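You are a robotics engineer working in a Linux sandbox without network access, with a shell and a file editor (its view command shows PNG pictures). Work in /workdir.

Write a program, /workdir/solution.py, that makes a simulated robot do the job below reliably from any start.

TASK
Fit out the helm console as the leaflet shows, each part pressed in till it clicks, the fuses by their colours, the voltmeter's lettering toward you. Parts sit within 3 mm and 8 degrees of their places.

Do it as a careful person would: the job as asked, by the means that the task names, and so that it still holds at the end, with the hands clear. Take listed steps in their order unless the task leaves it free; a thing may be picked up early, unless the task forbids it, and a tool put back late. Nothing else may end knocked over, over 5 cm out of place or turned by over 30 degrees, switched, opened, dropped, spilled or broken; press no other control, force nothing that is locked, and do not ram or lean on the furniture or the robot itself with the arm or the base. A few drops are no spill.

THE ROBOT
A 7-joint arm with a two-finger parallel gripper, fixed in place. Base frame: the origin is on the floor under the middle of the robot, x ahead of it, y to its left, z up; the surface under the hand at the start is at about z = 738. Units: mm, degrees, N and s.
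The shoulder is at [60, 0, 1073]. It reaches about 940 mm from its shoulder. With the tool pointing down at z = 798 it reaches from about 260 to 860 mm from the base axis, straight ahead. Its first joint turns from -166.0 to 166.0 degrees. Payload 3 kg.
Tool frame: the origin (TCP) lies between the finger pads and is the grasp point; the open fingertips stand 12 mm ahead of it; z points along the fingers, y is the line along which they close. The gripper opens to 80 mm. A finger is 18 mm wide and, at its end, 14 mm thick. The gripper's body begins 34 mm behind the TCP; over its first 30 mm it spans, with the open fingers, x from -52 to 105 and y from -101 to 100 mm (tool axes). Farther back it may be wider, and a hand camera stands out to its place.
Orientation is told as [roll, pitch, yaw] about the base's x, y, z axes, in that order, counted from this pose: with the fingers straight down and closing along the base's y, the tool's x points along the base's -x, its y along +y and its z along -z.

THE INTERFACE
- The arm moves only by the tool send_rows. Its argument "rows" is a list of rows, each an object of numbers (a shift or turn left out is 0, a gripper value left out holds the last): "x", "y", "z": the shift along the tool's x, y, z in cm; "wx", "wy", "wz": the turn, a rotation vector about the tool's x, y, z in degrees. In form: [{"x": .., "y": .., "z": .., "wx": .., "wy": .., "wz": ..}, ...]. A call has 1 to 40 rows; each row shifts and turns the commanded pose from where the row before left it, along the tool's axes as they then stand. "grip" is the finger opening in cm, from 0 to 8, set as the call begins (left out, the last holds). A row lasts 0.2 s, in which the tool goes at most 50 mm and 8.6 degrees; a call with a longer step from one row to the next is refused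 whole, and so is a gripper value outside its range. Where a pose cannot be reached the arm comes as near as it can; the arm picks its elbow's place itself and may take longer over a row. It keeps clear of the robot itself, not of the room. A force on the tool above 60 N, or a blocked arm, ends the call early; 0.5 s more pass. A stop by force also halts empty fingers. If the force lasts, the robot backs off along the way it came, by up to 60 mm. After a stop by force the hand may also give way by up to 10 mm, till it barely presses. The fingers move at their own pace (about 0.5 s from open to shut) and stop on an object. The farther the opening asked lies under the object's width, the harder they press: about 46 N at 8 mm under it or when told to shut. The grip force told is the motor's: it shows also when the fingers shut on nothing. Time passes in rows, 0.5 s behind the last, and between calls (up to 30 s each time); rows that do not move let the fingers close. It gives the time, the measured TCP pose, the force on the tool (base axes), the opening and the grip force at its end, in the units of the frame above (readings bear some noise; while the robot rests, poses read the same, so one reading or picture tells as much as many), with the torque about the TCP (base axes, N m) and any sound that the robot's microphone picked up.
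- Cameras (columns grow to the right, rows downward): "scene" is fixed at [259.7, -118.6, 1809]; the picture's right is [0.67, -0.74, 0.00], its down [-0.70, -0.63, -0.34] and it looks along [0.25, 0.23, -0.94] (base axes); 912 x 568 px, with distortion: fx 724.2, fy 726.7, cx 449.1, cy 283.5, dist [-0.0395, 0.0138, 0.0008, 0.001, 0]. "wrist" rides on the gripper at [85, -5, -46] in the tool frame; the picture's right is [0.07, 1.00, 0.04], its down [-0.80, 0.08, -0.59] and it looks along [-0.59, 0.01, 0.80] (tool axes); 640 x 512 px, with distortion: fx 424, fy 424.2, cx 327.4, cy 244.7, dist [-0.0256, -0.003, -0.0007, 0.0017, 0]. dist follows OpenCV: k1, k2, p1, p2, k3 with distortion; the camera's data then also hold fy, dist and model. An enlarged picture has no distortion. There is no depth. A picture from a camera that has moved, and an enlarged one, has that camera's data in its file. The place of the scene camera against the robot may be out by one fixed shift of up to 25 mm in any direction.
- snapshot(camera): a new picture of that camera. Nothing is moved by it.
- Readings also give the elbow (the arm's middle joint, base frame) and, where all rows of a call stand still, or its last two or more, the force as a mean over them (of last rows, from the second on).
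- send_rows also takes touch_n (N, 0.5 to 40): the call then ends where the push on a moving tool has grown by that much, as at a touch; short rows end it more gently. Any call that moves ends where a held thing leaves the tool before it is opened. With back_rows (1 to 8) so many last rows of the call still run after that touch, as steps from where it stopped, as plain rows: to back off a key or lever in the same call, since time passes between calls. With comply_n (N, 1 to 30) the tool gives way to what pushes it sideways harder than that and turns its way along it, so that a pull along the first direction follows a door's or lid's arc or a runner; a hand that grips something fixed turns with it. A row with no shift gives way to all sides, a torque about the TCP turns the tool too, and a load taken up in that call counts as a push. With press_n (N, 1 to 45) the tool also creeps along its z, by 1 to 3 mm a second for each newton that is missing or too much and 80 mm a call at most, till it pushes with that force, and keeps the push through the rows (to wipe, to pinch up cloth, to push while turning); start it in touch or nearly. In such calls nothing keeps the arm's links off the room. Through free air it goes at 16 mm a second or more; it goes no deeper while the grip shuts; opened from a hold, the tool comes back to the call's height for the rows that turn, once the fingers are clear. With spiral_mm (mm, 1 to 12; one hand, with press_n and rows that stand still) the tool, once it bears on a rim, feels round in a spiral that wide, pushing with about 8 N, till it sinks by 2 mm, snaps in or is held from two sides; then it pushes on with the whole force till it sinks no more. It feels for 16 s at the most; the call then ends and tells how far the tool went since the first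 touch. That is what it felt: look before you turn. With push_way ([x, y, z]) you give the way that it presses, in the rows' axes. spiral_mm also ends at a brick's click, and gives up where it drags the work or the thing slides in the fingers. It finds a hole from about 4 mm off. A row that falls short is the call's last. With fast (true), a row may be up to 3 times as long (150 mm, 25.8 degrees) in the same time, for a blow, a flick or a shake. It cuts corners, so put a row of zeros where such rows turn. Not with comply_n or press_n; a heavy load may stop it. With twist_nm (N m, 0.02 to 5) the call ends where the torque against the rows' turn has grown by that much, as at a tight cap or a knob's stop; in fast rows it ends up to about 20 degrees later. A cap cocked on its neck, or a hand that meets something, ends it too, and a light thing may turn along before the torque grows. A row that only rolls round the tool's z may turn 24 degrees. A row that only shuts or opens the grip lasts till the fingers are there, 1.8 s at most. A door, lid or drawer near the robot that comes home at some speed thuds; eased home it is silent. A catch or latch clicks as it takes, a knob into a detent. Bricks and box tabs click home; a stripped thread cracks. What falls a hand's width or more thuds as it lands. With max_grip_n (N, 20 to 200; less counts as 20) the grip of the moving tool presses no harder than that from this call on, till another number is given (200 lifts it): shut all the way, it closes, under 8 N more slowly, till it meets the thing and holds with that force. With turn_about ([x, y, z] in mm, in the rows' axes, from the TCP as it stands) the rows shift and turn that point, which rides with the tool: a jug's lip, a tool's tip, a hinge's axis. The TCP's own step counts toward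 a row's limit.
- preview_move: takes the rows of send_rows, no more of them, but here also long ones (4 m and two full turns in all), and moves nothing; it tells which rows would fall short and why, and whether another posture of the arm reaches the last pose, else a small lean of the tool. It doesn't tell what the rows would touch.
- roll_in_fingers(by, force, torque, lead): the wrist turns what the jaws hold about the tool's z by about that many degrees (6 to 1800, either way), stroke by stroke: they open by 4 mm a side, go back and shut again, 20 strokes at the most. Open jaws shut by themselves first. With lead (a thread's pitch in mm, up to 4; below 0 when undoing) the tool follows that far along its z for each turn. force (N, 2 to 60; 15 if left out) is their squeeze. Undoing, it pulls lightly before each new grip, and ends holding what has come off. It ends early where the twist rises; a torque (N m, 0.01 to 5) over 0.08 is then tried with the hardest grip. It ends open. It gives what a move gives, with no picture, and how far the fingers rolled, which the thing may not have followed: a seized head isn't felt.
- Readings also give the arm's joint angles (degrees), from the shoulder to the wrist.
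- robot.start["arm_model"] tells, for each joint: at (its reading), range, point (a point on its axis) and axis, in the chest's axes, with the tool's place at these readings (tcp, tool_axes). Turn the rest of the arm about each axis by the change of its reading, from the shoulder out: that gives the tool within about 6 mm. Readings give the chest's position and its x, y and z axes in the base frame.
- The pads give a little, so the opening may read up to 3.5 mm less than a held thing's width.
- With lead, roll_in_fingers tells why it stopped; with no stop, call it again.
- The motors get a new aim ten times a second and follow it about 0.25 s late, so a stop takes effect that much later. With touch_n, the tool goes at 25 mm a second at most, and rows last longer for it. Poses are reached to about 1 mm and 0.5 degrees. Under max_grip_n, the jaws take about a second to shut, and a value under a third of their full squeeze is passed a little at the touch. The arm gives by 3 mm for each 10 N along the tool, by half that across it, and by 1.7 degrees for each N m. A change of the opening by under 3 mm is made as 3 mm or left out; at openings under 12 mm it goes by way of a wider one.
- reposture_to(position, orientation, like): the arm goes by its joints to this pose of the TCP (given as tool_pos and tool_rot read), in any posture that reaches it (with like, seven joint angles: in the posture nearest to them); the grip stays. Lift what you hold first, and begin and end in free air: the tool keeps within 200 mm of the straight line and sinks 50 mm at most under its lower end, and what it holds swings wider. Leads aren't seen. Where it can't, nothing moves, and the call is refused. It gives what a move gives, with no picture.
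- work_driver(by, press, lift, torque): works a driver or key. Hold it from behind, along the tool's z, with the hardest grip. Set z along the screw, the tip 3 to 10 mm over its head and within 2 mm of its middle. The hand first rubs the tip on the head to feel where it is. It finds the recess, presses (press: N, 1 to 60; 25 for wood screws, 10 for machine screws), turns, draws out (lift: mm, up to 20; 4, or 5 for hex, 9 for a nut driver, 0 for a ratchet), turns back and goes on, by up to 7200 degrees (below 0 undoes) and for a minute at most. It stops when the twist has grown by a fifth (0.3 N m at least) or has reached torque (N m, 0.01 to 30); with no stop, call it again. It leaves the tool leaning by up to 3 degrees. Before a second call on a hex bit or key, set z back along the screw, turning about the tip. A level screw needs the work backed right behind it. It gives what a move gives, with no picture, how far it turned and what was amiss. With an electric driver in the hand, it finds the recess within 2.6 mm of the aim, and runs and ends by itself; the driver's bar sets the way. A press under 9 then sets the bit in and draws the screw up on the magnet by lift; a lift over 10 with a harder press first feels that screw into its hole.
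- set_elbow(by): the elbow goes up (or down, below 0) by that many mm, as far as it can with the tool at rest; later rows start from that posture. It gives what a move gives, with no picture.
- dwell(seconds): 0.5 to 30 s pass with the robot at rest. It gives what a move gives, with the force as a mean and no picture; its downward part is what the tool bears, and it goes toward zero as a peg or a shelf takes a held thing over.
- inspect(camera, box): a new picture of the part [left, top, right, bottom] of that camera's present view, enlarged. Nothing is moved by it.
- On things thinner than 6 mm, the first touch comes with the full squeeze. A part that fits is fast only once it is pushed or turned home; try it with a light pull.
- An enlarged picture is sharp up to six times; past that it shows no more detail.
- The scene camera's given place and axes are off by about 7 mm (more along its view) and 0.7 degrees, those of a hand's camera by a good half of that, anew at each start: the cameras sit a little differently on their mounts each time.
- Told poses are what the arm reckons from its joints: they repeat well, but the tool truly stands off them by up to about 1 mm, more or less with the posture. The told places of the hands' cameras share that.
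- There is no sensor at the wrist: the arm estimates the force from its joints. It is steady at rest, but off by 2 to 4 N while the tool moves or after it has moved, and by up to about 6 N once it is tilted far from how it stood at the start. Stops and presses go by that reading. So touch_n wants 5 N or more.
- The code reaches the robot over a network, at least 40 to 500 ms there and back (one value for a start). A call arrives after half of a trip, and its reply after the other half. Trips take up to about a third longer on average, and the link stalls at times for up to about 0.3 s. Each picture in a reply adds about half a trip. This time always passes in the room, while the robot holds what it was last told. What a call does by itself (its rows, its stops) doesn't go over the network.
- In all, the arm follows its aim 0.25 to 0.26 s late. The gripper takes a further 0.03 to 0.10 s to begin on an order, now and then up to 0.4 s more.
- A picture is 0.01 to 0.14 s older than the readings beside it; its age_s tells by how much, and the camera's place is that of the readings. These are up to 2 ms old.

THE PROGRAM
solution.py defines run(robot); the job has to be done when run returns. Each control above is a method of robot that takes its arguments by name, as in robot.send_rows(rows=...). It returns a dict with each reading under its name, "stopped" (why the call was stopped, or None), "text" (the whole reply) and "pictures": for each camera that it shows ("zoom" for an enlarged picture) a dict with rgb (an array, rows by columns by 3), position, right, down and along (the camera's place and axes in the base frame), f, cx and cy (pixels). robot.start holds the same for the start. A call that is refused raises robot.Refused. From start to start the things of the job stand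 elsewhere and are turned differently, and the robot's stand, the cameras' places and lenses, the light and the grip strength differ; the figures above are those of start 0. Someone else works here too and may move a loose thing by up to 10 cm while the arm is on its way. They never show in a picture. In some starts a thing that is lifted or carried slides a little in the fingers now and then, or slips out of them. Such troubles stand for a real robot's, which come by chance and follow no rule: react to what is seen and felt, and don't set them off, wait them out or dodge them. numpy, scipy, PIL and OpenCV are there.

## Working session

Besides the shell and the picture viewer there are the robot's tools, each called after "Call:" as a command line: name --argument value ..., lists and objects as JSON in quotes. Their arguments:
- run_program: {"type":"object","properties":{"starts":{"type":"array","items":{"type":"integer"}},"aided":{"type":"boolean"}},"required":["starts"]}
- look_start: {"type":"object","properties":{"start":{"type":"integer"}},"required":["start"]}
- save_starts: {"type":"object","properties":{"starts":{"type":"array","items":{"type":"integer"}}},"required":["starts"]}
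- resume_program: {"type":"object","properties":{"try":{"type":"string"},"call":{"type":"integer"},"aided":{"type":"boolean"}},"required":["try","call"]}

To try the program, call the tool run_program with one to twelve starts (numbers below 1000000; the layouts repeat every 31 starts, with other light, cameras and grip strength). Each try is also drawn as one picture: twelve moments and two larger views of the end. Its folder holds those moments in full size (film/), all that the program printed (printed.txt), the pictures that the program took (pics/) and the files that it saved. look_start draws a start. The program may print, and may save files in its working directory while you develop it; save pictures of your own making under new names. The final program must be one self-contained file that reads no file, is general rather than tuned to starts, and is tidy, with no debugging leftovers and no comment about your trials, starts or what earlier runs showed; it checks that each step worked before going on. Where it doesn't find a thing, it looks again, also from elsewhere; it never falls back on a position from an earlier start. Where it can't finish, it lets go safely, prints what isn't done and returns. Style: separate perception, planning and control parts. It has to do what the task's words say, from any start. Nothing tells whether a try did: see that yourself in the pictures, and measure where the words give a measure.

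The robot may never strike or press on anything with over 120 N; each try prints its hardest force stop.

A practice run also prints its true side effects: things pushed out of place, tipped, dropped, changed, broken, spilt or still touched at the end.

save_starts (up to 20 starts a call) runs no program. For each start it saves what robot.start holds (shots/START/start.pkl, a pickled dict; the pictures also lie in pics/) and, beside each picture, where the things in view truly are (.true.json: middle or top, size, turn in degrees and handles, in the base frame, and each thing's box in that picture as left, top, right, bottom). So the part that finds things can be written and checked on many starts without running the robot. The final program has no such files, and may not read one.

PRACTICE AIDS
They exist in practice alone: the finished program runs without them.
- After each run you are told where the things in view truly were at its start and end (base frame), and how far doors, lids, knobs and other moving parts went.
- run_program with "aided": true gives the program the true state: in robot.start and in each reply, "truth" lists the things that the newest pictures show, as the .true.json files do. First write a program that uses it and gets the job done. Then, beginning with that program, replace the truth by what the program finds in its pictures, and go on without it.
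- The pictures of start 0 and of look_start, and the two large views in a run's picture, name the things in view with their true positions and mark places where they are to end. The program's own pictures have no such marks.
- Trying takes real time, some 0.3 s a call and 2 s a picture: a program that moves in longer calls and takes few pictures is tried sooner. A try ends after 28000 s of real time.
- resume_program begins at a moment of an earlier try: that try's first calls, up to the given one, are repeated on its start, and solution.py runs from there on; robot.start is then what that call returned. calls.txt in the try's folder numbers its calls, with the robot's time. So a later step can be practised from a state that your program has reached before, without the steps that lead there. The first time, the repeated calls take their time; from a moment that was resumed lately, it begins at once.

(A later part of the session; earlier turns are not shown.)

```bash
cd /workdir && cat src/d_things.py
```

```text
from c_vision import *  # BUILD-DROP


# ======================================================================================
# Perception: the table and what lies on it
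# ======================================================================================

def tint_and_light(rgb):
    logs = np.log(rgb + 8.0)
    return logs - logs.mean(-1, keepdims=True), logs.mean(-1)


def grown(mask, *radii):
    """A mask grown (or shrunk, below 0) by each radius in turn."""
    mask = mask.astype(np.uint8)
    for radius in radii:
        size = 2 * int(round(abs(radius))) + 1
        kernel = cv2.getStructuringElement(cv2.MORPH_ELLIPSE, (size, size))
        mask = (cv2.dilate if radius > 0 else cv2.erode)(mask, kernel)
    return mask > 0


class Palette:
    """Tells colours apart, given how the grey panel and the table look in this light."""

    HUES = {'red': (2, -0.6, -1.4), 'yellow': (1.2, 0.8, -2), 'green': (-1.4, 1.9, -0.5),
            'blue': (-1, 0, 1)}

    def __init__(self, view, console, shape):
        plan = Plan(view, console, (-230, -170), (230, 170), 2)
        tint, light = tint_and_light(plan.rgb)
        covered = plan.outline(shape, console)
        panel = plan.seen & covered & (light > np.median(light[plan.seen & covered]))
        self.grey = np.median(tint[panel], axis=0)
        self.table = np.median(tint[plan.seen & ~covered], axis=0) - self.grey

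    def _split(self, rgb):
        """Tint, its part along the table's tint, the size of its other part, and light."""
        tint, light = tint_and_light(rgb)
        tint = tint - self.grey
        along = tint @ unit(self.table)
        return tint, along, np.linalg.norm(tint - along[..., None] * unit(self.table), axis=-1), light

    def bare(self, plan):
        """The cells of a plan that show the table, in light or in shade."""
        tint, along, across, light = self._split(cv2.GaussianBlur(plan.rgb, (0, 0), 0.5 / plan.step))
        usual = np.linalg.norm(self.table)
        bare = plan.seen & (along > 0.55 * usual) & (along < usual + 0.22) & (across < 0.13)
        looks = np.dstack([tint, light])
        window = (int(70 / plan.step),) * 2
        for _ in range(2):
            sure = grown(bare, -2 / plan.step)
            if not sure.any():
                return sure
            around = ((cv2.blur(looks * sure[..., None], window) + 0.02 * np.median(looks[sure], 0))
                      / (cv2.blur(1.0 * sure, window) + 0.02)[..., None])
            allowed = 0.025 + 0.25 * np.linalg.norm(around[..., :3], axis=2)
            bare = (plan.seen & (np.linalg.norm(tint - around[..., :3], axis=2) < allowed)
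                    & (light > around[..., 3] - 0.65) & (light < around[..., 3] + 0.4))
        return bare

    def strength(self, rgb):
        """How far pixels are from every blend of grey and the table's tint."""
        _, along, across, _ = self._split(rgb)
        beyond = np.maximum(-along, along - np.linalg.norm(self.table))
        return np.hypot(across, np.maximum(beyond, 0)) * (rgb.max(-1) > 55)

    def is_coloured(self, rgb, share):
        return len(rgb) > 0 and np.mean(self.strength(rgb) > 0.2) > share

    def colour(self, rgb):
        """The name of the strongest colour among some pixels."""
        strength = self.strength(rgb)
        hue = np.median(self._split(rgb[strength >= np.quantile(strength, 0.75)])[0], axis=0)
        return max(self.HUES, key=lambda name: unit(self.HUES[name]) @ hue)

    def paint(self, rgb, choices):
        """Which of its possible colours a part has, from pixels that show nothing else."""
        if len(choices) == 1 or not len(rgb):
            return choices[-1]
        if 'black' not in choices:
            return self.colour(rgb)
        return 'red' if np.mean(self._split(rgb)[0] @ (1, -1, 0) > 0.6) > 0.07 else 'black'


class Room:
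    """The table's edges, the walls behind them and the leaflet, measured about the console."""

    WALL_GAP = 15

    def __init__(self, views, table, palette):
        plans = [Plan(view, table, (-800, -420), (700, 560), 2) for view in views]
        bare = grown(np.any([palette.bare(plan) for plan in plans], axis=0), -4, 4)
        xs, ys = plans[0].places[0, :, 0], plans[0].places[:, 0, 1]
        self.table = table
        self.low = -np.array([self._edge(-xs[::-1], bare.mean(0)[::-1], 580),
                              self._edge(-ys[::-1], bare.mean(1)[::-1])])
        self.high = np.array([self._edge(xs, bare.mean(0)),
                              self._edge(ys, bare[:, np.abs(xs) > 280].mean(1))])
        walls = [block(400, 3000, -500, 1200, (self.high[0] + self.WALL_GAP + 200, 0)),
                 block(3000, 400, -500, 1200, (0, self.high[1] + 200)),
                 block(400, 3000, -500, 200, (self.low[0] - 200, 0))]
        leaflet, (width, height) = self._find_leaflet(views), LEAFLET_SIZE
        self.boxes = [box_around(wall, table) for wall in walls] + [
            box_around(block(width, 300, 0, height, (0, 149)), leaflet @ LEAFLET_LEAN, 3)]
        stand = [apply(LEAFLET_LEAN, block(width + 10, 8, -3, height + 4)),
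                 rectangle(width + 10, 1, 0, (0, 0.6 * height))]
        self.blockers = [(Shape([np.vstack(stand)]), leaflet)]

    @staticmethod
    def _edge(places, share, beyond=180):
        """The place where the share of bare table drops most."""
        drop = -ndimage.gaussian_filter1d(share, 2, order=1)
        return places[np.where(places > beyond, drop, -1).argmax()]

    def _find_leaflet(self, views):
        view = max(views, key=lambda v: v.pose[:3, 2] @ self.table[:3, 1])
        fits = [fit_pose(view, LEAFLET, self.table @ shift(x, y, 0), (30, 30, 0, 0, 0, 10),
                         (20, 14, 10, 7, 5, 3, 2))
                for x in range(-200, 201, 25) for y in range(140, int(self.high[1]) - 130, 30)]
        return max(fits, key=lambda fit: fit[1])[0]

    def holds(self, points, margin):
        """Which points are over the table, at least margin from its edges."""
        places = apply(inverse(self.table), points)[..., :2]
        return np.all((places > self.low + margin) & (places < self.high - margin), axis=-1)


def blobs(plan, palette):
    """Masks of the things that stand out from the table; mere shade has no sharp edge."""
    cell = 1 / plan.step
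    other = grown(plan.seen & ~palette.bare(plan), 1.5 * cell, -1.5 * cell)
    labels, count = ndimage.label(grown(ndimage.binary_fill_holes(other), -cell, cell))
    logs = np.log(plan.rgb + 8)
    jump = cv2.morphologyEx(logs, cv2.MORPH_GRADIENT, np.ones((2 * round(cell) + 1,) * 2)).max(2)
    sharp = (jump > 0.17) & grown(plan.seen, -3 * cell)
    areas = np.bincount(labels.ravel(), minlength=count + 1) * plan.step ** 2
    edges = np.bincount(labels[sharp], minlength=count + 1) * plan.step ** 2
    return [labels == k for k in range(1, count + 1) if areas[k] > 60 and edges[k] > 25]


SURE = 1.5      # a thing with this score needs no second look


@dataclass(eq=False)
class Thing:
    """Something on the table or on the console; kind is None if it is not of the kit."""
    kind: Kind
    shape: Shape
    pose: np.ndarray
    colour: str = None
    score: float = 0.0      # how well its shape fitted, up to 2
    holder: 'Thing' = None
    sight: float = 0.0      # how good the picture was in which it was examined

    @property
    def middle(self):
        return apply(self.pose, self.shape.middle)

    @property
    def points(self):
        return apply(self.pose, self.shape.points)

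    def is_like(self, other):
        """Whether both are the same part of the kit, lying alike in the same place."""
        return (self.kind and self.kind.holds and (self.kind, self.colour) == (other.kind, other.colour)
                and KDTree(other.points).query(self.points)[0].max() < 3)


def overlap(a, b):
    return np.count_nonzero(a & b) / max(np.count_nonzero(a | b), 1)


def centroid(mask):
    moments = cv2.moments(mask.view(np.uint8))
    return np.array([moments['m10'], moments['m01']]) / max(moments['m00'], 1)


def likely_poses(plan, mask, kind):
    """The resting poses in which a kind of part would best cover a blob: (overlap, pose)."""
    middle, area = centroid(mask), np.count_nonzero(mask)
    found = []
    for rest in kind.rests:
        period = 360 if abs(rest[2, 2]) < 0.99 else 360 // (kind.spins or 360)
        place, tried = plan.low + middle * plan.step, []
        for yaw in range(0, period, 5 if kind.shape.radius > 50 else 12):
            for _ in range(3 if not tried else 2):
                pose = plan.frame @ shift(place, 0) @ turn(Z, yaw) @ rest
                covered = plan.outline(kind.shape, pose) & plan.seen
                place = place + (middle - centroid(covered)) * plan.step * covered.any()
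            tried.append((overlap(covered, mask), pose))
            if not 0.45 < np.count_nonzero(covered) / area < 3:
                break
        found += [now for before, now, after
                  in zip(tried[-1:] + tried, tried, tried[1:] + tried[:1])
                  if now[0] >= max(before[0], after[0]) - 0.01]
    return sorted(found, key=lambda f: -f[0])


ON_TABLE = np.array([6, 6, 0.05, 0.05, 0.05, 15])


def fit_on_table(view, shape, pose):
    """Refines the place and the turn of a thing that rests on the table."""
    if shape.radius < 50:
        return fit_pose(view, shape, pose, ON_TABLE, (3, 2, 1.2, 0.7), count=180)
    pose = fit_pose(view, shape, pose, ON_TABLE, (7, 5, 3))[0]
    fits = [fit_pose(view, shape, pose @ shift(slide, 0, 0), ON_TABLE, (4, 2, 1.2, 0.7))
            for slide in (0, -6, 6, -12, 12, -18, 18)]      # long sides tell nothing of the ends
    return max(fits, key=lambda fit: fit[1])


def fit_in_hand(view, shape, pose, tool, usual=0.0):
    """Refines the pose of a held part, which can only slide and turn between the pads.

    If it has moved, or agrees with the picture much less than usual, it is also sought farther
    along the fingers and lower down.
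    """
    def fit(way=Z, slide=0.0, spin=0.0):
        start = tool @ shift(slide * way) @ turn(Y, spin) @ inverse(tool) @ pose
        found, agreement = fit_pose(view, shape, start, (0.2, 0.15, 0.2, 0.15, 0.6, 0.15),
                                    (2, 1.5, 1, 0.7, 0.5, 0.5), tool[:3, :3], 500, tool[:3, 3])
        drift = apart(tool, found @ inverse(start) @ tool)[0]
        return agreement - 0.01 * (slide + abs(spin)) - 0.06 * drift, drift, found, agreement

    best = _, drift, _, agreement = fit()
    if usual and (drift > 1 or agreement < usual - 0.15):
        ways = (Z, unit(-tool[2, :3] * (1, 0, 1)))
        others = itertools.starmap(fit, itertools.product(ways, range(0, 13, 2), (0, -7, 7, -14, 14)))
        best = max(best, *others, key=lambda found: found[0])
    return best[2:]


def identify(plan, mask, palette, kinds):
    """The part of the kit that best explains a blob, or None."""
    coloured, hue = palette.is_coloured(plan.rgb[mask], 0.12), palette.colour(plan.rgb[mask])
    guesses = []
    for kind in kinds:
        plain = any(colour not in palette.HUES for colour in kind.colours)
        suits = hue in kind.colours if coloured else plain
        if plain or hue in kind.colours:
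            doubt = 0.25 * (not suits) - 0.1 * ('clear' in kind.colours)
            guesses += [(cover - doubt, doubt, kind, pose)
                        for cover, pose in likely_poses(plan, mask, kind)[:24]]
    best, least = None, max([0.75] + [guess[0] for guess in guesses]) - 0.25
    for promise, doubt, kind, pose in sorted(guesses, key=lambda guess: -guess[0]):
        if promise > least + (0.15 if best and best.score > 1.6 else 0):
            pose, agreement = fit_on_table(plan.view, kind.shape, pose)
            outline = plan.outline(kind.shape, pose)
            hidden = 1 - overlap(outline, outline & plan.seen)
            doubt += 0.6 * hidden + (0.3 if 'clear' in kind.colours else 0.1) * (pose[2, 2] < -0.9)
            score = agreement + overlap(outline & plan.seen, mask) - doubt
            if score > (best.score if best else 1.25):
                colour = palette.paint(plan.rgb[grown(outline & plan.seen, -2)], kind.colours)
                best = Thing(kind, kind.shape, pose, colour, score)
    return best


def fuses_in_card(view, card, palette, kind, scale):
    """The fuses that stand in the slots of their card."""
    for slot in CARD_SLOTS:
        pose = (shift(card.middle) @ turn(Z, heading(card.pose[:3, 0]))
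                @ shift(np.array(slot) * scale - card.shape.middle))
        plan = Plan(view, pose, (-25, -25), (25, 25), 0.5)
        rgb = plan.rgb[plan.outline(Shape(kind.shape.solids[:2]), pose) & plan.seen]
        if palette.is_coloured(rgb, 0.25):
            yield Thing(kind, kind.shape, pose, palette.colour(rgb), SURE, card)


class Bench:
    """What is known of the console, the room and the things on the table."""

    def __init__(self, console, scale, views):
        self.console, self.scale, self.shape = console, scale, CONSOLE.scaled(scale)
        self.feet = FEET.scaled(scale)
        self.kinds = {kind.name: kind.scaled(scale) for kind in KINDS}
        self.table = console @ shift(0, 0, -PANEL[2] * scale)
        self.palette = Palette(views[0], console, self.shape)
        self.room = Room(views, self.table, self.palette)
        self.loose = []
        marks = apply(console, scale * np.mean(COLOUR_MARKS, axis=1))
        seen = np.array([view.shows(marks) for view in views])
        rgb = np.vstack([view.sample(view.project(marks)[None]) for view in views])
        colours = [self.palette.colour(rgb[seen[:, k], k]) for k in range(len(marks))]
        self.steps = leaflet_steps(self.kinds, scale, colours)

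    @property
    def table_z(self):
        return self.table[2, 3]

    @property
    def seats(self):
        return [seat for step in self.steps for seat in step]

    @property
    def fitted(self):
        return [seat.part for seat in self.seats if seat.part]

    def fixtures(self):
        """Shape and pose of all that stands fixed on the table."""
        return ([(self.shape, self.console), (self.feet, self.console)] + self.room.blockers
                + [(thing.shape, thing.pose) for thing in self.fitted])

    def table_plan(self, view, middle, radius, step):
        """A plan of the open table about a point."""
        view.blockers += self.fixtures()
        plan = Plan(view, shift(middle[:2], self.table_z), (-radius,) * 2, (radius,) * 2, step)
        plan.seen = grown(plan.seen & self.room.holds(plan.to_space(plan.places), 3), -1.5 / step)
        return plan

    def update(self, view, enlarge):
        """Forgets the things that a picture shows to be gone, and adds those that are new.

        enlarge(point, radius) gives an enlarged picture from the same place.
        """
        reach = 1.15 * (view.eye[2] - self.table_z)
        ahead = (view.on_level(view.centre, self.table_z) - view.eye) * (1, 1, 0)
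        middle = view.eye + unit(ahead) * min(np.linalg.norm(ahead), reach / 2)
        plan = self.table_plan(view, middle, min(260, reach), 1)
        plan.seen &= np.linalg.norm((plan.to_space(plan.places) - view.eye)[..., :2], axis=2) < reach
        plan.seen[[0, -1]] = plan.seen[:, [0, -1]] = False
        masks = blobs(plan, self.palette)
        taken = np.any(masks + [~plan.seen], axis=0)
        known = np.zeros_like(taken)
        for thing in list(self.loose):
            outline = plan.outline(thing.shape, thing.pose)
            if not outline.any():
                continue
            inside = not (outline[[0, -1]].any() or outline[:, [0, -1]].any())
            opaque = thing.kind and thing.colour != 'clear'
            doubtful = inside and taken[outline].mean() < (0.7 if opaque else 0.15)
            if doubtful and not (thing.kind and self.confirm(thing, enlarge)):
                self.loose.remove(thing)
            elif thing.score >= SURE or thing.sight > 0.87 * self._sight(plan, outline):
                known |= outline
        for mask in masks:
            if np.count_nonzero(grown(mask & ~grown(known, 4), -2, 2)) > max(50, 0.2 * mask.sum()):
                self._examine(plan, mask, enlarge)

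    def confirm(self, thing, enlarge):
        """Looks closely at a known thing and corrects its pose; false if it is seen to be gone."""
        view = enlarge(thing.middle, thing.shape.radius + 6)
        view.blockers += self.fixtures() + [(other.shape, other.pose) for other in self.loose
                                            if other.kind and other is not thing]
        if EdgeMatch(view, thing.shape, thing.pose, 1, 100).share_shown < 0.35:
            return True
        pose, agreement = fit_on_table(view, thing.shape, thing.pose)
        if agreement > 0.5:
            thing.pose = pose
        return agreement > 0.5

    @staticmethod
    def _sight(plan, mask):
        """How well a blob is seen: the nearer, the steeper and the less hidden, the better."""
        point = plan.to_space(plan.places[mask].mean(0))
        rim = grown(np.pad(mask, 5), 5) & ~np.pad(mask, 5)
        openness = max(0, np.pad(plan.seen, 5)[rim].mean() - 0.5) * 2
        return plan.view.pixels_per_mm(point) * unit(plan.view.eye - point)[2] ** 2 * openness

    def _examine(self, plan, mask, enlarge):
        places, sight = plan.places[mask].astype(np.float32), self._sight(plan, mask)
        middle, radius = cv2.minEnclosingCircle(places)
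        middle, found = plan.to_space(np.array(middle)), []
        if sight and radius < 110:
            view = enlarge(middle, radius + 14)
            found = self.recognise(view, middle, radius + 14)
            if found and view.shows(found[0].points).mean() < 0.9:
                found[0].score, sight = min(found[0].score, SURE - 0.05), 0.6 * sight
        if not found:
            at, size, yaw = cv2.minAreaRect(places)
            found = [Thing(None, Shape([block(*np.add(size, 1), 0, min(max(size), 45))]),
                           plan.frame @ shift(at, 0) @ turn(Z, yaw))]
        for thing in found:
            thing.sight = sight
            self.add(thing)

    def recognise(self, view, middle, radius):
        """The things of the kit that an enlarged picture shows at a point."""
        plan = self.table_plan(view, middle, radius, max(0.5, radius / 90))
        inner = np.linalg.norm(plan.places, axis=2) < radius - 14
        mask = max(blobs(plan, self.palette), key=lambda m: np.sum(m & inner), default=None)
        thing = mask is not None and identify(plan, mask, self.palette, self.kinds.values())
        if not thing:
            return []
        if thing.kind.name == 'fuse card' and abs(thing.pose[2, 2]) > 0.9:
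            return [thing, *fuses_in_card(view, thing, self.palette, self.kinds['fuse'], self.scale)]
        return [thing]

    def add(self, thing):
        """Enters a thing in place of what was thought to be there."""
        def clashes(a, b):
            place = apply(inverse(a.pose), (*b.middle[:2], a.middle[2]))
            return np.all((place > a.shape.low - 2) & (place < a.shape.high + 2))

        rivals = [other for other in self.loose if other is not thing.holder
                  and (clashes(thing, other) or clashes(other, thing))]
        if len(rivals) == 1 and thing.is_like(rivals[0]):
            rivals[0].score, rivals[0].sight = max(thing.score, rivals[0].score), thing.sight
        elif thing.kind or not any(other.kind for other in rivals):
            self.loose = [other for other in self.loose if other not in rivals] + [thing]

    def parts_for(self, seat):
        """The loose parts that suit a seat; doubtful ones only if there is no other."""
        parts = [thing for thing in self.loose if seat.takes(thing)]
        return [thing for thing in parts if thing.score >= SURE] or parts

    def is_short_of(self, seat):
        """Whether fewer parts like this seat's are known than are still needed."""
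        needed = sum(seat.takes(other) and not other.part for other in self.seats)
        return sum(map(seat.takes, self.loose)) < needed
```

```bash
cd /workdir && cat src/g_arm.py src/h_job.py | head -c 29000
```

```text
from e_planning import *  # BUILD-DROP


# ======================================================================================
# Control: the arm and its camera
# ======================================================================================

class Setback(Exception):
    """A step did not work; the job looks again and tries anew."""


class NoWay(Setback):
    """The arm cannot get to a posture."""


class Arm:
    """The robot's controls, in terms of poses."""

    def __init__(self, robot):
        self.robot = robot
        self.model = ArmModel(robot.start)
        self.clicks = 0
        self.held, self.held_gap = None, 0.0        # the held part's pose is in tool axes
        self._read(robot.start)
        self.aim = self.pose                        # the commanded pose
        self.lens = View(robot.start['pictures']['wrist'])
        self.told_camera = inverse(self.pose) @ self.lens.told
        self.mount = np.eye(4)

    def _read(self, reply):
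        self.reply, self.pose = reply, reading_pose(reply)
        self.joints, self.gap = np.array(reply['joint angles']), reply['finger_gap']
        self.force = np.array(reply['force'])
        self.clicks += any(sound in str(reply.get('heard')) for sound in ('click', 'snap'))
        return reply

    def move(self, target, stride=20, **options):
        """Moves the commanded pose straight to a target; tells whether it got there."""
        six, (distance, angle) = difference(self.aim, target), apart(self.aim, target)
        count = int(np.clip(np.ceil(max(distance / stride, angle / 6)), 1, 40))
        rows = []
        for k in range(count):
            axes = nudged(self.aim, six * k / count)[:3, :3]
            row = np.hstack([six[:3] @ axes / 10, six[3:] @ axes]) / count
            rows.append(dict(zip(('x', 'y', 'z', 'wx', 'wy', 'wz'), row.tolist())))
        stopped = self._read(self.robot.send_rows(rows=rows, **options))['stopped']
        if not stopped:
            self.aim = target
        elif "row's line" in stopped:
            got = difference(self.aim, self.pose)[:3] @ unit(six[:3])
            self.aim = nudged(self.aim, six * got / max(distance, 0.1))
        else:
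            self.aim = self.pose
        return not stopped

    def rise(self, height, stride=20, **options):
        return self.move(shift(0, 0, height) @ self.aim, stride, **options)

    def grip(self, gap, force=200):
        self._read(self.robot.send_rows(rows=[{'z': 0}] * 2, max_grip_n=force,
                                        grip=float(np.clip(gap, 0, FULL_GAP)) / 10))

    def push(self, force, lowest):
        """Pushes straight down till something clicks, the force is reached or the tool is at a
        height, and eases off again; tells whether it clicked.

        The aim is led aside by as much as the arm will bend, so that the push stays straight.
        """
        clicks, start, give = self.clicks, self.aim, self.model.give(self.joints, Z)
        offset, bias = start[2, 3] - self.pose[2, 3], np.clip(self.force[2], -3, 3)

        def aim(load):
            return nudged(shift(0, 0, self.pose[2, 3] + offset - start[2, 3]) @ start, -load * give)

        load = 0.0
        while self.clicks == clicks and load < force and self.pose[2, 3] > lowest:
            load = min(force, max(load + 2, self.force[2] - bias + 5))
            if not self.move(aim(load), 0.8):
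                break
        self.move(aim(0), 1.5)
        return self.clicks > clicks

    def hold(self, thing):
        self.held, self.held_gap = thing, self.gap

    def holds(self):
        return self.held is not None and self.gap > max(0.7, self.held_gap - 2.5)

    def release(self, gap):
        self.held = None
        self.grip(gap)

    def load(self):
        """Points of the held part, in tool axes."""
        if not self.held:
            return np.zeros((0, 3))
        return apply(self.held.pose, box_skin(self.held.shape, 15))

    def swing(self, goal):
        """Goes to a posture by the joints; a way that the robot refuses is taken in halves."""
        span = np.abs(goal - self.joints).max()
        if span < 0.3 or self._reposture(goal):
            return
        if span < 10:
            raise NoWay('the robot refused a move')
        self.swing((self.joints + goal) / 2)
        self.swing(goal)

    def _reposture(self, goal):
        poses = self.model.tool_poses(np.linspace(self.joints, goal, 9))
        path = poses[:, :3, 3]
        bulge = np.linalg.norm(path - np.linspace(path[0], path[-1], 9), axis=1).max()
        if bulge > 120 or path[:, 2].min() < min(path[0, 2], path[-1, 2]) - 30:
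            return False
        angles = Rotation.from_matrix((poses[-1] @ TOOL_DOWN)[:3, :3]).as_euler('xyz', True)
        try:
            stopped = self._read(self.robot.reposture_to(
                position=path[-1].tolist(), orientation=angles.tolist(), like=goal.tolist()))['stopped']
        except self.robot.Refused:
            return False
        self.aim = self.pose if stopped else poses[-1]
        if stopped:
            raise Setback(f'the arm stopped on its way: {stopped}')
        return True

    @property
    def camera(self):
        """The hand camera's pose in tool axes."""
        return self.told_camera @ self.mount

    def look(self, at=None, radius=0, past_load=True):
        """A picture from the hand's camera: the whole, or enlarged about a point."""
        fingers = [(finger_shape(self.gap), self.pose)]
        if self.held and past_load:
            fingers.append((Shape([self.load() + 2 * unit(self.load() - self.held.middle)]), self.pose))
        if at is None:
            picture = self.robot.snapshot(camera='wrist')['pictures']['wrist']
            return View(picture, self.mount, fingers)
        self.lens.pose, size = self.pose @ self.camera, self.lens.size
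        half = size / 2 * np.clip(2 * radius * self.lens.pixels_per_mm(at) / size[1], 1 / 6, 1)
        middle = np.clip(self.lens.project(at), half, size - half)
        box = np.hstack([middle - half, middle + half]).round().tolist()
        picture = self.robot.inspect(camera='wrist', box=box)['pictures']['zoom']
        return View(picture, self.mount, fingers)
from g_arm import *  # BUILD-DROP
from f_grasps import *  # BUILD-DROP


# ======================================================================================
# Control: looking over the bench
# ======================================================================================

class Scout:
    """Carries the camera about, to measure the console and the room and to find the parts."""

    def __init__(self, arm):
        self.arm, self.bench, self.first_guess = arm, None, None

    def motion(self):
        return Motion(self.arm.model, Obstacles.of(self.bench) if self.bench else self.first_guess)

    def travel(self, posture):
        """Goes to a posture by a clear route."""
        route = self.motion().route(self.arm.joints, posture, self.arm.gap, self.arm.load())
        try:
            if route is None:
                raise NoWay('no clear way was found')
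            for stop in route:
                self.arm.swing(stop)
        except NoWay:
            self.arm.model.barred.append(posture)
            raise

    def look(self, eye, target, spin=0.0):
        """A picture of a target from as near a wanted place as the arm gets, or None."""
        postures = self.motion().viewpoints(self.arm.camera, target, np.linalg.norm(eye - target),
                                            eye - target, spin)
        for posture in itertools.islice(postures, 6):
            with contextlib.suppress(NoWay):
                self.travel(posture)
                return self.arm.look()
        return None

    def stand_back(self, bearing):
        """Holds the hand high and near the robot, with the camera facing a bearing."""
        tool = (shift(self.arm.model.shoulder[:2], ROUGH_TABLE_Z + 430) @ turn(Z, bearing)
                @ shift(400, 0, 0) @ turn(Y, 12) @ TOOL_DOWN)
        for posture in self.arm.model.postures(tool)[:1]:
            self.arm.swing(posture)

    def sightings(self):
        """The console's rough pose and scale, as seen from one bearing after another."""
        scene, shoulder = View(self.arm.robot.start['pictures']['scene']), self.arm.model.shoulder
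        aim = heading(scene.on_level(scene.centre, ROUGH_TABLE_Z) - shoulder)
        self.stand_back(heading(self.arm.pose[:3, 3] - shoulder))
        for side in (0, 15, -15, 30, -30, 45):
            self.stand_back(aim + side)
            if found := find_console(self.arm.look(), ROUGH_TABLE_Z):
                yield found

    def measure_bench(self):
        """Finds the console, calibrates the camera on it and measures the room."""
        def pictures(*wanted):
            views = [self.look(apply(console, eye), apply(console, target), spin)
                     for eye, target, spin in wanted]
            return [view for view in views if view]

        for console, scale in self.sightings():
            self.first_guess = Obstacles(console[2, 3] - PANEL[2], [
                box_around(CONSOLE.points * scale, console),
                box_around(block(700, 300, -PANEL[2], 220, (0, 340)), console)])
            views = pictures(((0, -40, 400), (0, 0, 0), 0), ((-40, -40, 330), (0, 0, 0), -80),
                             ((-70, -70, 190), (-20, 0, 0), -35), ((70, -70, 190), (20, 0, 0), 35),
                             ((40, -40, 330), (0, 0, 0), 80))
            if len(views) < 3:
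                continue
            console, scale, mount, agreement = calibrate(
                views, console, scale, (24, 20, 16, 12, 10, 8, 6, 4, 3, 2, 1, 1))
            if agreement > 0.62:
                self.arm.mount = mount
                views += pictures(((60, -120, 420), (380, 0, -40), 0),
                                  ((0, -120, 400), (0, 260, 20), 0),
                                  ((-60, -120, 420), (-420, 0, -40), 0))
                self.bench = Bench(console, scale, views)
                return
        raise Setback('the console was not found')

    def scan(self, point, height=300, aside=(0, 0)):
        """Looks down on a point of the table and takes note of what lies there."""
        target = np.array([*point[:2], self.bench.table_z])
        view = self.look(target + self.bench.table[:3, :3] @ (*aside, height), target)
        if view:
            self.bench.update(view, self.arm.look)

    def survey(self, height=400, aside=(0, 0)):
        """The scans that cover the table patch by patch."""
        room, spacing = self.bench.room, 0.7 * height
        low, high = room.low + spacing / 2, room.high - (spacing / 2, 270)
        xs, ys = (np.linspace(a, b, round((b - a) / spacing) + 1) for a, b in zip(low, high))
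        return [(apply(self.bench.table, (x, y, 0)), height, aside)
                for column, x in enumerate(xs) for y in ys[::-1 if column % 2 else 1]]

    def search(self, seat):
        """Seeks a missing part: all over the table, among the doubtful things, then closer."""
        def second_looks():
            for thing in list(self.bench.loose):
                if thing.score < SURE and thing.shape.radius < 110 or not (thing.kind and thing.kind.holds):
                    thing.score = thing.sight = 0.0
                    yield thing.middle, 240

        scans = itertools.chain(self.survey(400, (-60, 60)), second_looks(), self.survey(280, (60, 0)))
        while self.bench.is_short_of(seat) and (scan := next(scans, None)):
            self.scan(*scan)


# ======================================================================================
# Control: taking, carrying and pressing in one part
# ======================================================================================

class Fitter:
    """Carries out the planner's moves, checking each step by eye and by feel."""

    def __init__(self, arm, scout):
        self.arm, self.scout, self.bench = arm, scout, scout.bench

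    def back_out(self):
        self.arm.move(shift(PICK_HOVER * way_out(self.arm.aim)) @ self.arm.aim)

    def hover_over(self, thing, posture, opening):
        """Brings the hand over a part and makes sure that the part is still there."""
        arm, bench = self.arm, self.bench
        arm.grip(opening)
        self.scout.travel(posture)
        bench.update(arm.look(), arm.look)
        if thing not in bench.loose or not bench.confirm(thing, arm.look):
            raise Setback('the part is not as it was seen')

    def reach(self, thing, tool):
        """Goes in to a tool pose at a part, and makes sure once more that it has not moved."""
        arm, seen = self.arm, thing.middle
        if arm.move(shift(25 * way_out(tool)) @ tool, 5, touch_n=8):
            arm.move(tool, 3, touch_n=7)
        if apart(arm.pose, tool)[0] > 2.5:
            self.back_out()
            raise Setback('the fingers met something')
        sight_line = unit(seen - (arm.pose @ arm.camera)[:3, 3])
        if (not self.bench.confirm(thing, arm.look)
                or np.linalg.norm(np.cross(thing.middle - seen, sight_line)) > 3):
            self.back_out()
            raise Setback('the part has moved')

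    def drag(self, thing, drag):
        arm, bench, seen = self.arm, self.bench, thing.middle
        self.hover_over(thing, drag.posture, 0)
        tool = shift(thing.middle - seen) @ drag.tool
        self.reach(thing, shift(0, 0, 12) @ tool)
        missed = arm.move(shift(0, 0, -8) @ tool, 1.5, touch_n=6)
        if missed or apply(arm.pose, finger_points(0))[:, 2].min() < bench.table_z + 2:
            self.back_out()
            raise Setback('the fingertips missed the part')
        bend, start = 7 * arm.model.give(arm.joints, Z), arm.pose
        arm.move(nudged(arm.aim, -bend), 1)
        arm.move(shift(drag.way) @ arm.aim, 5, touch_n=20)
        arm.move(nudged(arm.aim, 2 * bend), 2)
        self.back_out()
        bench.loose.remove(thing)
        self.scout.scan(thing.middle + difference(start, arm.pose)[:3] - PICK_HOVER * way_out(tool))

    def take(self, planner, carry):
        arm, thing, grasp = self.arm, planner.thing, carry.grasp
        self.hover_over(thing, carry.pick.posture, carry.pick.opening)
        stop = planner.renewed().on_table(thing.pose, grasp, margin=0.7)
        if not stop:
            raise Setback('there is no room for the hand')
        arm.grip(stop.opening)
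        tool, pose = thing.pose @ grasp.tool, thing.pose
        self.reach(thing, shift(0, 0, 3 * grasp.on_table) @ tool)
        if grasp.on_table:
            arm.rise(-10, 1, touch_n=6)
            pose = shift(0, 0, arm.pose[2, 3] - tool[2, 3]) @ pose
        arm.grip(0, 22 if thing.kind.soft else 200)
        if not (-8 if thing.kind.soft else -4) < arm.gap - grasp.width < 1.5 or arm.gap < 0.7:
            arm.grip(stop.opening)
            self.back_out()
            raise Setback('the grasp missed')
        error = difference(np.eye(4), inverse(arm.pose) @ pose @ grasp.tool) * (1, 0, 1, 0, 1, 0)
        self.bench.loose.remove(thing)
        arm.hold(Thing(thing.kind, thing.shape, twist(error) @ inverse(grasp.tool), thing.colour))
        self.check_hold()
        arm.rise(10, 5)
        arm.move(shift(PICK_HOVER * way_out(tool)) @ tool)

    def check_hold(self):
        """Sees how the part lies in the fingers now."""
        arm, held = self.arm, self.arm.held
        if not arm.holds():
            raise Setback('the part slipped out of the fingers')
        view = arm.look(apply(arm.pose, held.middle), held.shape.radius + 5, past_load=False)
        pose, agreement = fit_in_hand(view, held.shape, arm.pose @ held.pose, arm.pose, held.score)
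        if agreement > 0.4:
            held.pose, held.score = inverse(arm.pose) @ pose, agreement

    def set_down(self, stop):
        arm, bench, held = self.arm, self.bench, self.arm.held
        self.scout.travel(stop.posture)
        bench.update(arm.look(), arm.look)
        self.check_hold()
        tool, obstacles = stop.pose @ inverse(held.pose), Obstacles.of(bench)
        if obstacles.gap(apply(tool, finger_points(round(stop.opening)))) < 0:
            raise Setback('something lies where the part was to be set down')
        if arm.move(shift(0, 0, 10) @ tool, 5, touch_n=8):
            arm.move(shift(0, 0, -6) @ tool, 1.5, touch_n=6)
        bench.add(replace(held, pose=stop.pose, score=SURE))
        arm.release(stop.opening)
        self.back_out()

    def sight_console(self):
        """The shift from the console as it is known to the console as the camera sees it from
        here, which cancels the arm's error."""
        view, bench = self.arm.look(), self.bench
        view.blockers += [(thing.shape, thing.pose) for thing in bench.fitted]
        pose, agreement = fit_pose(view, bench.shape, bench.console, (1, 1, 0.7, 0.1, 0.1, 0.2),
                                   (2.5, 1.5, 1, 0.7), count=1500, pivot=self.arm.pose[:3, 3])
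        return pose @ inverse(bench.console) if agreement > 0.4 else np.eye(4)

    def line_up(self, planner, grasp):
        """Brings the held part over its seat; gives the stop there and the tool's pose at home."""
        arm, held = self.arm, self.arm.held
        for _ in range(4):
            if np.any(np.greater(apart(held.pose, inverse(grasp.tool)), (2.5, 4))):
                grasp = replace(grasp, tool=inverse(held.pose))
            if not (stop := planner.at_seat(grasp)):
                break
            self.scout.travel(stop.posture)
            correction, before = self.sight_console(), held.pose
            self.check_hold()
            if np.all(np.less(apart(held.pose, before), (2.5, 4))):
                return stop, correction @ stop.pose @ inverse(held.pose)
        raise Setback('the part has slid too far in the fingers')

    def insert(self, planner, grasp):
        """Sets the held part into its seat, and presses it as far home as the grasp allows."""
        arm, seat, kind, clicks = self.arm, planner.seat, planner.kind, self.arm.clicks
        for first_push in (15, 22, 30):
            stop, tool = self.line_up(planner, grasp)
            lowest = tool[2, 3] + (stop.proud + 0.4 if stop.proud else -2.5)
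            if arm.move(shift(0, 0, kind.entry + 8) @ tool, 5, touch_n=9):
                arm.move(shift(0, 0, stop.proud - 1) @ tool, 1.5, touch_n=7)
            if not arm.holds():
                raise Setback('the part slipped out of the fingers')
            if arm.clicks == clicks:
                arm.push(first_push if kind.stands else 44, lowest)
            if arm.pose[2, 3] - tool[2, 3] < kind.entry - 1.8:
                if arm.clicks == clicks and kind.stands and not stop.proud:
                    arm.push(48, lowest)
                seat.part = replace(arm.held, pose=stop.pose)
                arm.release(stop.opening)
                self.back_out()
                seat.done = arm.clicks > clicks
                return
            arm.move(shift(0, 0, PLACE_HOVER) @ tool)
        raise Setback('the part does not enter its seat')

    def press(self, seat, force):
        """Presses a part home from straight above.

        A part that cannot stand by itself is taken by its sides, which keeps it upright; the
        others are pressed with the shut fingertips.
        """
        arm, kind = self.arm, seat.kind
        stop = PartPlanner(arm.model, self.bench, seat.part, seat).to_press(arm.joints)
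        if not stop:
            raise Setback('there is no room to press')
        arm.grip(stop.opening)
        self.scout.travel(stop.posture)
        tool, clicks = self.sight_console() @ stop.pose, arm.clicks
        arm.move(shift(0, 0, kind.entry + (4 if kind.stands else -1)) @ tool, 4, touch_n=8)
        if not kind.stands:
            arm.grip(0, 20)
            arm.grip(0)
        arm.move(shift(0, 0, -2) @ tool, 1.5, touch_n=7)
        if arm.clicks == clicks:
            arm.push(force, tool[2, 3] - 3)
        arm.grip(stop.opening)
        self.back_out()
        seat.done = arm.clicks > clicks


# ======================================================================================
# Control: the job
# ======================================================================================

class Job:
    """Fills the seats in the leaflet's order, looking again and trying anew after a setback."""

    ATTEMPTS = 14

    def __init__(self, robot):
        self.arm = Arm(robot)
        self.scout = Scout(self.arm)
        self.scout.measure_bench()
        self.bench, self.fitter = self.scout.bench, Fitter(self.arm, self.scout)
        self.hints = []         # points of the table that need a new look
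        self.shunned = []       # tool poses in which taking a part has failed
        self.origin = None      # the stop at which the held part was taken
        for scan in self.scout.survey():
            self.scout.scan(*scan)

    def work(self):
        for step in self.bench.steps:
            for seat in step:
                self.fill(seat)
            if not all(seat.done for seat in step):
                return

    def fill(self, seat):
        for _ in range(self.ATTEMPTS):
            try:
                if seat.done or not self.attempt(seat):
                    return
            except Setback as setback:
                print(f'{seat}: {setback}')

    def attempt(self, seat):
        """Makes one move towards filling a seat; tells whether there was one to make."""
        self.free_hand()
        while self.hints:
            self.scout.scan(self.hints.pop())
        if not seat.part:
            self.scout.search(seat)
            if not (planned := next_move(self.arm.model, self.bench, seat, self.shunned)):
                return False
            self.carry_out(*planned)
        for force in (50, 56):
            if seat.part and not seat.done:
                self.fitter.press(seat, force)
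        if seat.part and not seat.done:
            self.hints, seat.part = [seat.part.middle], None
            raise Setback('it did not click')
        return True

    def carry_out(self, move, planner):
        thing = planner.thing
        try:
            if isinstance(move, Drag):
                self.fitter.drag(thing, move)
                return
            self.origin = move.pick
            self.fitter.take(planner, move)
        except Setback:
            if thing in self.bench.loose:
                self.bench.loose.remove(thing)
                self.shunned.append(move.tool)
            self.hints.append(thing.middle)
            raise
        if move.to_seat:
            self.fitter.insert(planner, move.grasp)
        else:
            self.fitter.set_down(move.place)

    def free_hand(self):
        """Puts a part that is still held back where it lay, or notes where it was lost."""
        arm = self.arm
        if arm.holds():
            self.fitter.set_down(self.origin)
        elif arm.held:
            arm.held = None
            self.hints.append(arm.pose[:3, 3])
            arm.rise(40)

    def leave(self):
        """Lets go of all, and takes the hand clear."""
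        with contextlib.suppress(Setback):
            self.free_hand()
        if self.arm.holds():
            self.arm.rise(self.bench.table_z - self.arm.pose[2, 3], 5, touch_n=6)
            self.arm.release(self.arm.gap + 8)
            self.fitter.back_out()
        middle = self.bench.console[:3, 3]
        self.scout.look(middle + 330 * Z, middle)

    def report(self):
        left = [str(seat) for seat in self.bench.seats if not seat.done]
        print('Not fitted: ' + ', '.join(left) if left else 'All parts have clicked home.')


def run(robot):
    try:
        job = Job(robot)
    except Setback as setback:
        print(f'Nothing is fitted: {setback}')
        return
    job.work()
    job.leave()
    job.report()
```

```bash
cd /workdir && cat src/e_planning.py
```

```text
from d_things import *  # BUILD-DROP


# ======================================================================================
# Planning: the robot's body, what is in its way, and its postures
# ======================================================================================

TOOL_DOWN = pose_of(np.diag([-1.0, 1.0, -1.0]))
FINGERTIP, FULL_GAP = 12.0, 80.0
PAD = np.array([(-9, -6), (9, -6), (9, FINGERTIP), (-9, FINGERTIP)])     # its corners' x and z


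def skin(front, back, spacing):
    """Points on the front and the sides of a body between two rectangles."""
    sizes = [np.linalg.norm(d) for d in (back[1] - back[0], back[3] - back[0], back[0] - front[0])]
    u, v, w = np.meshgrid(*(np.linspace(0, 1, int(s / spacing) + 2) for s in sizes))
    outer = (u % 1 == 0) | (v % 1 == 0) | (w == 0)
    u, v, w = u[outer, None], v[outer, None], w[outer, None]
    ends = [r[0] + u * (r[1] - r[0]) + v * (r[3] - r[0]) for r in (front, back)]
    return ends[0] + w * (ends[1] - ends[0])


def box_skin(shape, spacing):
    """Points on the box around a shape."""
    size = shape.high - shape.low
    return skin(*(rectangle(*size[:2], end[2]) for end in (shape.low, shape.high)), spacing)


def finger_ends(gap):
    return [(rectangle(18, 14, FINGERTIP, (0, side * (gap / 2 + 7))),
             rectangle(21, 26, -34, (0, side * (gap / 2 + 13)))) for side in (-1, 1)]


@functools.lru_cache(maxsize=None)
def finger_points(gap):
    return np.vstack([skin(*ends, 5) for ends in finger_ends(gap)])


def finger_shape(gap):
    """The fingers as they hide things from the hand's camera."""
    fingers = [np.vstack(ends) for ends in finger_ends(gap)]
    return Shape([f + 1.2 * np.sign(f - f.mean(0)) for f in fingers])


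HAND_POINTS = np.vstack([
    skin(rectangle(39, 196, -34), rectangle(63, 206, -92), 11),
    skin(rectangle(21, 36, -44.5, (-41.5, 0)), rectangle(21, 36, -81, (-41.5, 0)), 9),
    apply(shift(84.3, 0, -55.3) @ turn(Y, -34),
          skin(rectangle(25, 25, 0), rectangle(25, 25, -25), 7))])


class Obstacles:
    """Boxes above a table."""

    def __init__(self, table_z, boxes):
        self.table_z = table_z
        self.backs = np.array([inverse(pose) for pose, _ in boxes]).reshape(-1, 4, 4)
        self.halves = np.array([half for _, half in boxes]).reshape(-1, 3)

    def _distances(self, points, which):
        backs = self.backs[which]
        local = points @ backs[:, :3, :3].transpose(0, 2, 1) + backs[:, None, :3, 3]
        beyond = np.abs(local) - self.halves[which, None]
        return np.linalg.norm(np.maximum(beyond, 0), axis=2) + np.minimum(beyond.max(2), 0)

    def gap(self, points, radii=0.0, cap=30.0):
        """The least distance of points or balls from the boxes, up to cap."""
        middle = points.mean(0, keepdims=True)
        span = np.max(np.linalg.norm(points - middle, axis=1) + radii)
        near = self._distances(middle, slice(None))[:, 0] < span + cap
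        return (self._distances(points, near) - radii).min(initial=cap)

    def hand_gap(self, tool, opening):
        """The hand's distance from the boxes; only the fingers may touch the table."""
        body, fingers = apply(tool, HAND_POINTS), apply(tool, finger_points(round(opening)))
        if min(body[:, 2].min() - 1, fingers[:, 2].min() + 0.5) < self.table_z:
            return -1.0
        return min(self.gap(fingers), self.gap(body))

    def swept_gap(self, tool, opening, offset, least):
        """The hand's least distance on a straight shift; it stops at the first one under least."""
        gap = np.inf
        for share in np.linspace(0, 1, int(np.linalg.norm(offset) / 15) + 2):
            gap = min(gap, self.hand_gap(shift(share * offset) @ tool, opening))
            if gap < least:
                break
        return gap

    @classmethod
    def of(cls, bench, without=None):
        """All that stands on the bench and around it."""
        fixed = [(bench.shape, bench.console), (bench.feet, bench.console)]
        things = [(t.shape, t.pose) for t in bench.loose + bench.fitted if t is not without]
        return cls(bench.table_z, bench.room.boxes + [
            box_around(solid, pose) for shape, pose in fixed + things for solid in shape.solids])


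class ArmModel:
    """The arm's kinematics and springiness, and balls that cover its links."""

    JOINT_GIVE = np.array([0.45] * 4 + [1.7] * 3) * 1e-6      # radians per N mm
    TOOL_GIVE = np.array([0.17, 0.17, 0.32])                  # mm per N

    def __init__(self, start):
        model = start['arm_model']
        chest = pose_of(np.array(start['chest axes']).T, start['chest position'])
        self.zero = np.array(model['at'])
        self.low, self.high = np.array(model['range']).T
        self.points = apply(chest, model['point'])
        self.axes = unit(model['axis']) @ chest[:3, :3].T
        self.tool = reading_pose(start)
        self.shoulder = self.points[0]
        self.crosses = np.cross(np.eye(3), self.axes[:, None])
        (_, shoulder, upper, elbow, wrist, _, flange), axes = self.points, self.axes
        balls = [(2, shoulder + k * (upper - shoulder), 70) for k in (0.6, 1.0)]
        balls += [(2, elbow + k * axes[3], 68) for k in (-55, 55)]
        balls += [(3, wrist - k * axes[4], 64) for k in (384, 310, 235)]
        balls += [(4, wrist - back * axes[4] + out * axes[5], radius) for back, out, radius
                  in ((190, 45, 55), (130, 80, 42), (65, 85, 44), (0, 75, 57), (0, 0, 57))]
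        balls += [(5, flange - k * axes[6], 53) for k in (75, 110, 145)]
        balls += [(6, apply(self.tool, at), radius) for at, radius
                  in (((0, 0, -135), 47), ((-43, -43, -122), 28), ((0, 85, -110), 22))]
        self.links, self.centres, self.radii = (np.array(column) for column in zip(*balls))
        self.barred = []        # postures to which no way was found

    def is_barred(self, joints):
        return any(np.abs(joints - other).max() < 6 for other in self.barred)

    def frames(self, joints):
        """The links' motions since the start, for rows of joint angles: (rows, 7, 4, 4)."""
        a = np.radians(np.atleast_2d(joints) - self.zero)[..., None, None]
        frames = np.tile(np.eye(4), a.shape)
        frames[..., :3, :3] += (np.sin(a) * self.crosses
                                + (1 - np.cos(a)) * (self.crosses @ self.crosses))
        frames[..., :3, 3] = self.points - (frames[..., :3, :3] @ self.points[..., None])[..., 0]
        for k in range(1, 7):
            frames[:, k] = frames[:, k - 1] @ frames[:, k]
        return frames

    def tool_poses(self, joints):
        return self.frames(joints)[:, 6] @ self.tool

    def balls(self, joints):
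        frames = self.frames(joints)[:, self.links]
        return (frames[..., :3, :3] @ self.centres[..., None])[..., 0] + frames[..., :3, 3]

    def effects(self, frames):
        """The tool's shift and turn for a radian of each joint: (rows, 7, 6)."""
        axes = (frames[..., :3, :3] @ self.axes[..., None])[..., 0]
        points = (frames[..., :3, :3] @ self.points[..., None])[..., 0] + frames[..., :3, 3]
        return np.dstack([np.cross(axes, (frames[:, 6:] @ self.tool)[..., :3, 3] - points), axes])

    def give(self, joints, way):
        """How the tool shifts and turns for each newton that pushes it along a way."""
        frames = self.frames(joints)
        effects, axes = self.effects(frames)[0], (frames[0, 6] @ self.tool)[:3, :3]
        six = (effects[:, :3] @ way * self.JOINT_GIVE) @ effects
        return np.hstack([six[:3] + axes @ (way @ axes * self.TOOL_GIVE), np.degrees(six[3:])])

    def solve(self, tool, seeds):
        """Joint angles near each seed that give a tool pose; only valid rows are returned."""
        joints = np.array(seeds, float, ndmin=2)
        ease = np.array([1, 1, 0.05, 1, 1, 1, 4])
        for _ in range(30):
            frames = self.frames(joints)
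            now = frames[:, 6] @ self.tool
            spin = Rotation.from_matrix(tool[:3, :3] @ now[:, :3, :3].transpose(0, 2, 1))
            error = np.hstack([(tool[:3, 3] - now[:, :3, 3]) / 300, spin.as_rotvec()])
            reached = np.linalg.norm(error, axis=1) < 1e-3
            if reached.all():
                break
            effect = self.effects(frames) / (300, 300, 300, 1, 1, 1)
            eased = effect * ease[:, None]
            step = np.degrees(eased @ np.linalg.solve(
                effect.transpose(0, 2, 1) @ eased + 1e-3 * np.eye(6), error[..., None]))[..., 0]
            joints += step / np.maximum(1, np.abs(step[:, :6]).max(1, keepdims=True) / 20)
            joints[:, 3] = np.maximum(joints[:, 3], 33)         # short of the stretched elbow
        joints = (joints - self.low + 10) % 360 + self.low - 10
        return joints[reached & np.all((joints > self.low + 4) & (joints < self.high - 4), axis=1)]

    def strain(self, joints):
        """How awkward postures are: near their limits, stretched or twisted."""
        joints = np.atleast_2d(joints)
        room = np.minimum(joints - self.low, self.high - joints)
        return (np.sum(np.maximum(0, 1 - room / 18) ** 2, axis=1) * 3
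                + np.maximum(0, (60 - joints[:, 3]) / 18) ** 2
                + (joints[:, 2] / 50) ** 2 + (joints[:, 4] / 110) ** 4)

    def postures(self, tool):
        """The elbow-up postures for a tool pose, easiest first."""
        bearing = heading(apply(tool, (0, 0, -200)) - self.shoulder)
        joints = self.solve(tool, [(bearing - 0.8 * swivel, 30, swivel, 105, roll, 45, -45)
                                   for swivel in (0, -25, 25, -50, 50) for roll in (-40, 40)])
        joints = joints[(joints[:, 1] > -35) & (np.abs(joints[:, 2]) < 70)
                        & (np.abs(joints[:, 4]) < 140)]
        return joints[np.argsort(self.strain(joints))]


def reading_pose(reading):
    spin = Rotation.from_euler('xyz', reading['tool_rot'], degrees=True).as_matrix()
    return pose_of(spin, reading['tool_pos']) @ TOOL_DOWN


class Motion:
    """Finds postures and routes that keep the arm off the obstacles."""

    ARM_MARGIN = 10

    def __init__(self, model, obstacles):
        self.model, self.obstacles = model, obstacles

    def arm_is_clear(self, joints):
        centres, radii = self.model.balls(joints)[0], self.model.radii
        forearm = self.model.links > 3
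        from_column = np.linalg.norm((centres - self.model.shoulder)[:, :2], axis=1) - radii
        return (self.obstacles.gap(centres, radii) > self.ARM_MARGIN
                and np.min(centres[:, 2] - radii) > self.obstacles.table_z + self.ARM_MARGIN
                and from_column[forearm].min() > 130 and not self.model.is_barred(joints))

    def follow(self, joints, tool):
        """The posture that a short straight move to a tool pose leads to, or None."""
        found = self.model.solve(tool, joints)
        if len(found) and np.abs(found[0] - joints).max() < 50 and self.arm_is_clear(found[0]):
            return found[0]
        return None

    def posture(self, tool, offset=(0, 0, 0)):
        """A clear posture at an offset from a tool pose, from which the arm can go on to it.

        Gives the posture and its strain, or None.
        """
        for joints in self.model.postures(tool):
            if self.arm_is_clear(joints):
                above = self.follow(joints, shift(offset) @ tool)
                if above is not None:
                    return above, self.model.strain([joints, above]).max()
        return None

    def clearance(self, joints, opening, load):
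        """How far the arm, the hand and its load are from everything."""
        hand = np.vstack([HAND_POINTS[::3], finger_points(round(opening))[::5], load])
        points = apply(self.model.tool_poses(joints)[0], hand)
        return min(self.obstacles.gap(points), points[:, 2].min() - self.obstacles.table_z,
                   self.obstacles.gap(self.model.balls(joints)[0], self.model.radii) + 8)

    def leg_is_clear(self, start, end, opening, load):
        needed = min(16, self.clearance(start, opening, load) - 0.5,
                     max(self.clearance(end, opening, load) - 0.5, 1))
        steps = np.linspace(start, end, int(np.abs(end - start).max() / 2.5) + 3)
        return all(self.clearance(joints, opening, load) >= needed for joints in steps[1:])

    def _raised(self, joints):
        """Postures with the tool lifted straight up, or up and towards the robot."""
        tool = self.model.tool_poses(joints)[0]
        inward = unit((self.model.shoulder - tool[:3, 3]) * (1, 1, 0))
        for way in (Z, Z + 0.7 * inward):
            found = joints
            for height in (45, 90, 150, 240):
                found = self.follow(found, shift(height * way) @ tool)
                if found is None:
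                    break
                yield found

    def _hubs(self, start, goal):
        """Postures with the tool pointing down near the robot, where it has room to turn."""
        foot = shift(self.model.shoulder[:2], self.obstacles.table_z)
        for reach, height in ((450, 150), (400, 330)):
            for hub in self.model.postures(foot @ shift(reach, 0, height) @ TOOL_DOWN)[:1]:
                for first, last in itertools.product(np.linspace(start, goal, 3), repeat=2):
                    yield np.hstack([first[0], hub[1:6], last[6]])

    def route(self, start, goal, opening, load):
        """Postures to pass through on the way to the goal, or None; load is in tool axes."""
        if self.leg_is_clear(start, goal, opening, load):
            return [goal]
        vias = [via for via in (*self._raised(start), *self._raised(goal), *self._hubs(start, goal))
                if self.clearance(via, opening, load) > 8]
        stops = np.array([start, goal, *vias])
        lengths = np.linalg.norm((stops[:, None] - stops) * (1, 1, 1, 1, 0.5, 0.5, 0.3), axis=2) + 15
        is_clear = functools.cache(lambda a, b: self.leg_is_clear(stops[a], stops[b], opening, load))
        while (onward := dijkstra(lengths, indices=1, return_predecessors=True)[1])[0] >= 0:
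            path = [0]
            while path[-1] != 1 and is_clear(path[-1], onward[path[-1]]):
                path.append(onward[path[-1]])
            if path[-1] == 1:
                return list(stops[path[1:]])
            lengths[onward[path[-1]], path[-1]] = np.inf
        return None

    def viewpoints(self, camera, target, distance, lean=Z, spin=0.0):
        """Postures from which the hand's camera faces a target, best first.

        The camera is wanted in the direction lean from the target, and turned by spin from the
        arm's own plane.
        """
        bearing = heading(target - self.model.shoulder)
        options = []
        for tilt, side, yaw in itertools.product((0, 10, 20, 30, 42), (0, -50, 50), (0, -35, 35)):
            way = apply(turn(apply(turn(Z, bearing + side), Y), -tilt), unit(lean))
            right = unit(np.cross(way, apply(turn(Z, bearing + spin + yaw), X)))
            eye = pose_of(np.column_stack([right, np.cross(right, way), -way]),
                          target + distance * way)
            if tilt or not side:
                options.append((tilt + abs(side) / 12 + abs(yaw) / 4, eye @ inverse(camera)))
        for _, tool in sorted(options, key=lambda option: option[0]):
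            found = self.obstacles.hand_gap(tool, FULL_GAP) > 20 and self.posture(tool)
            if found and found[1] < 2:
                yield found[0]
```

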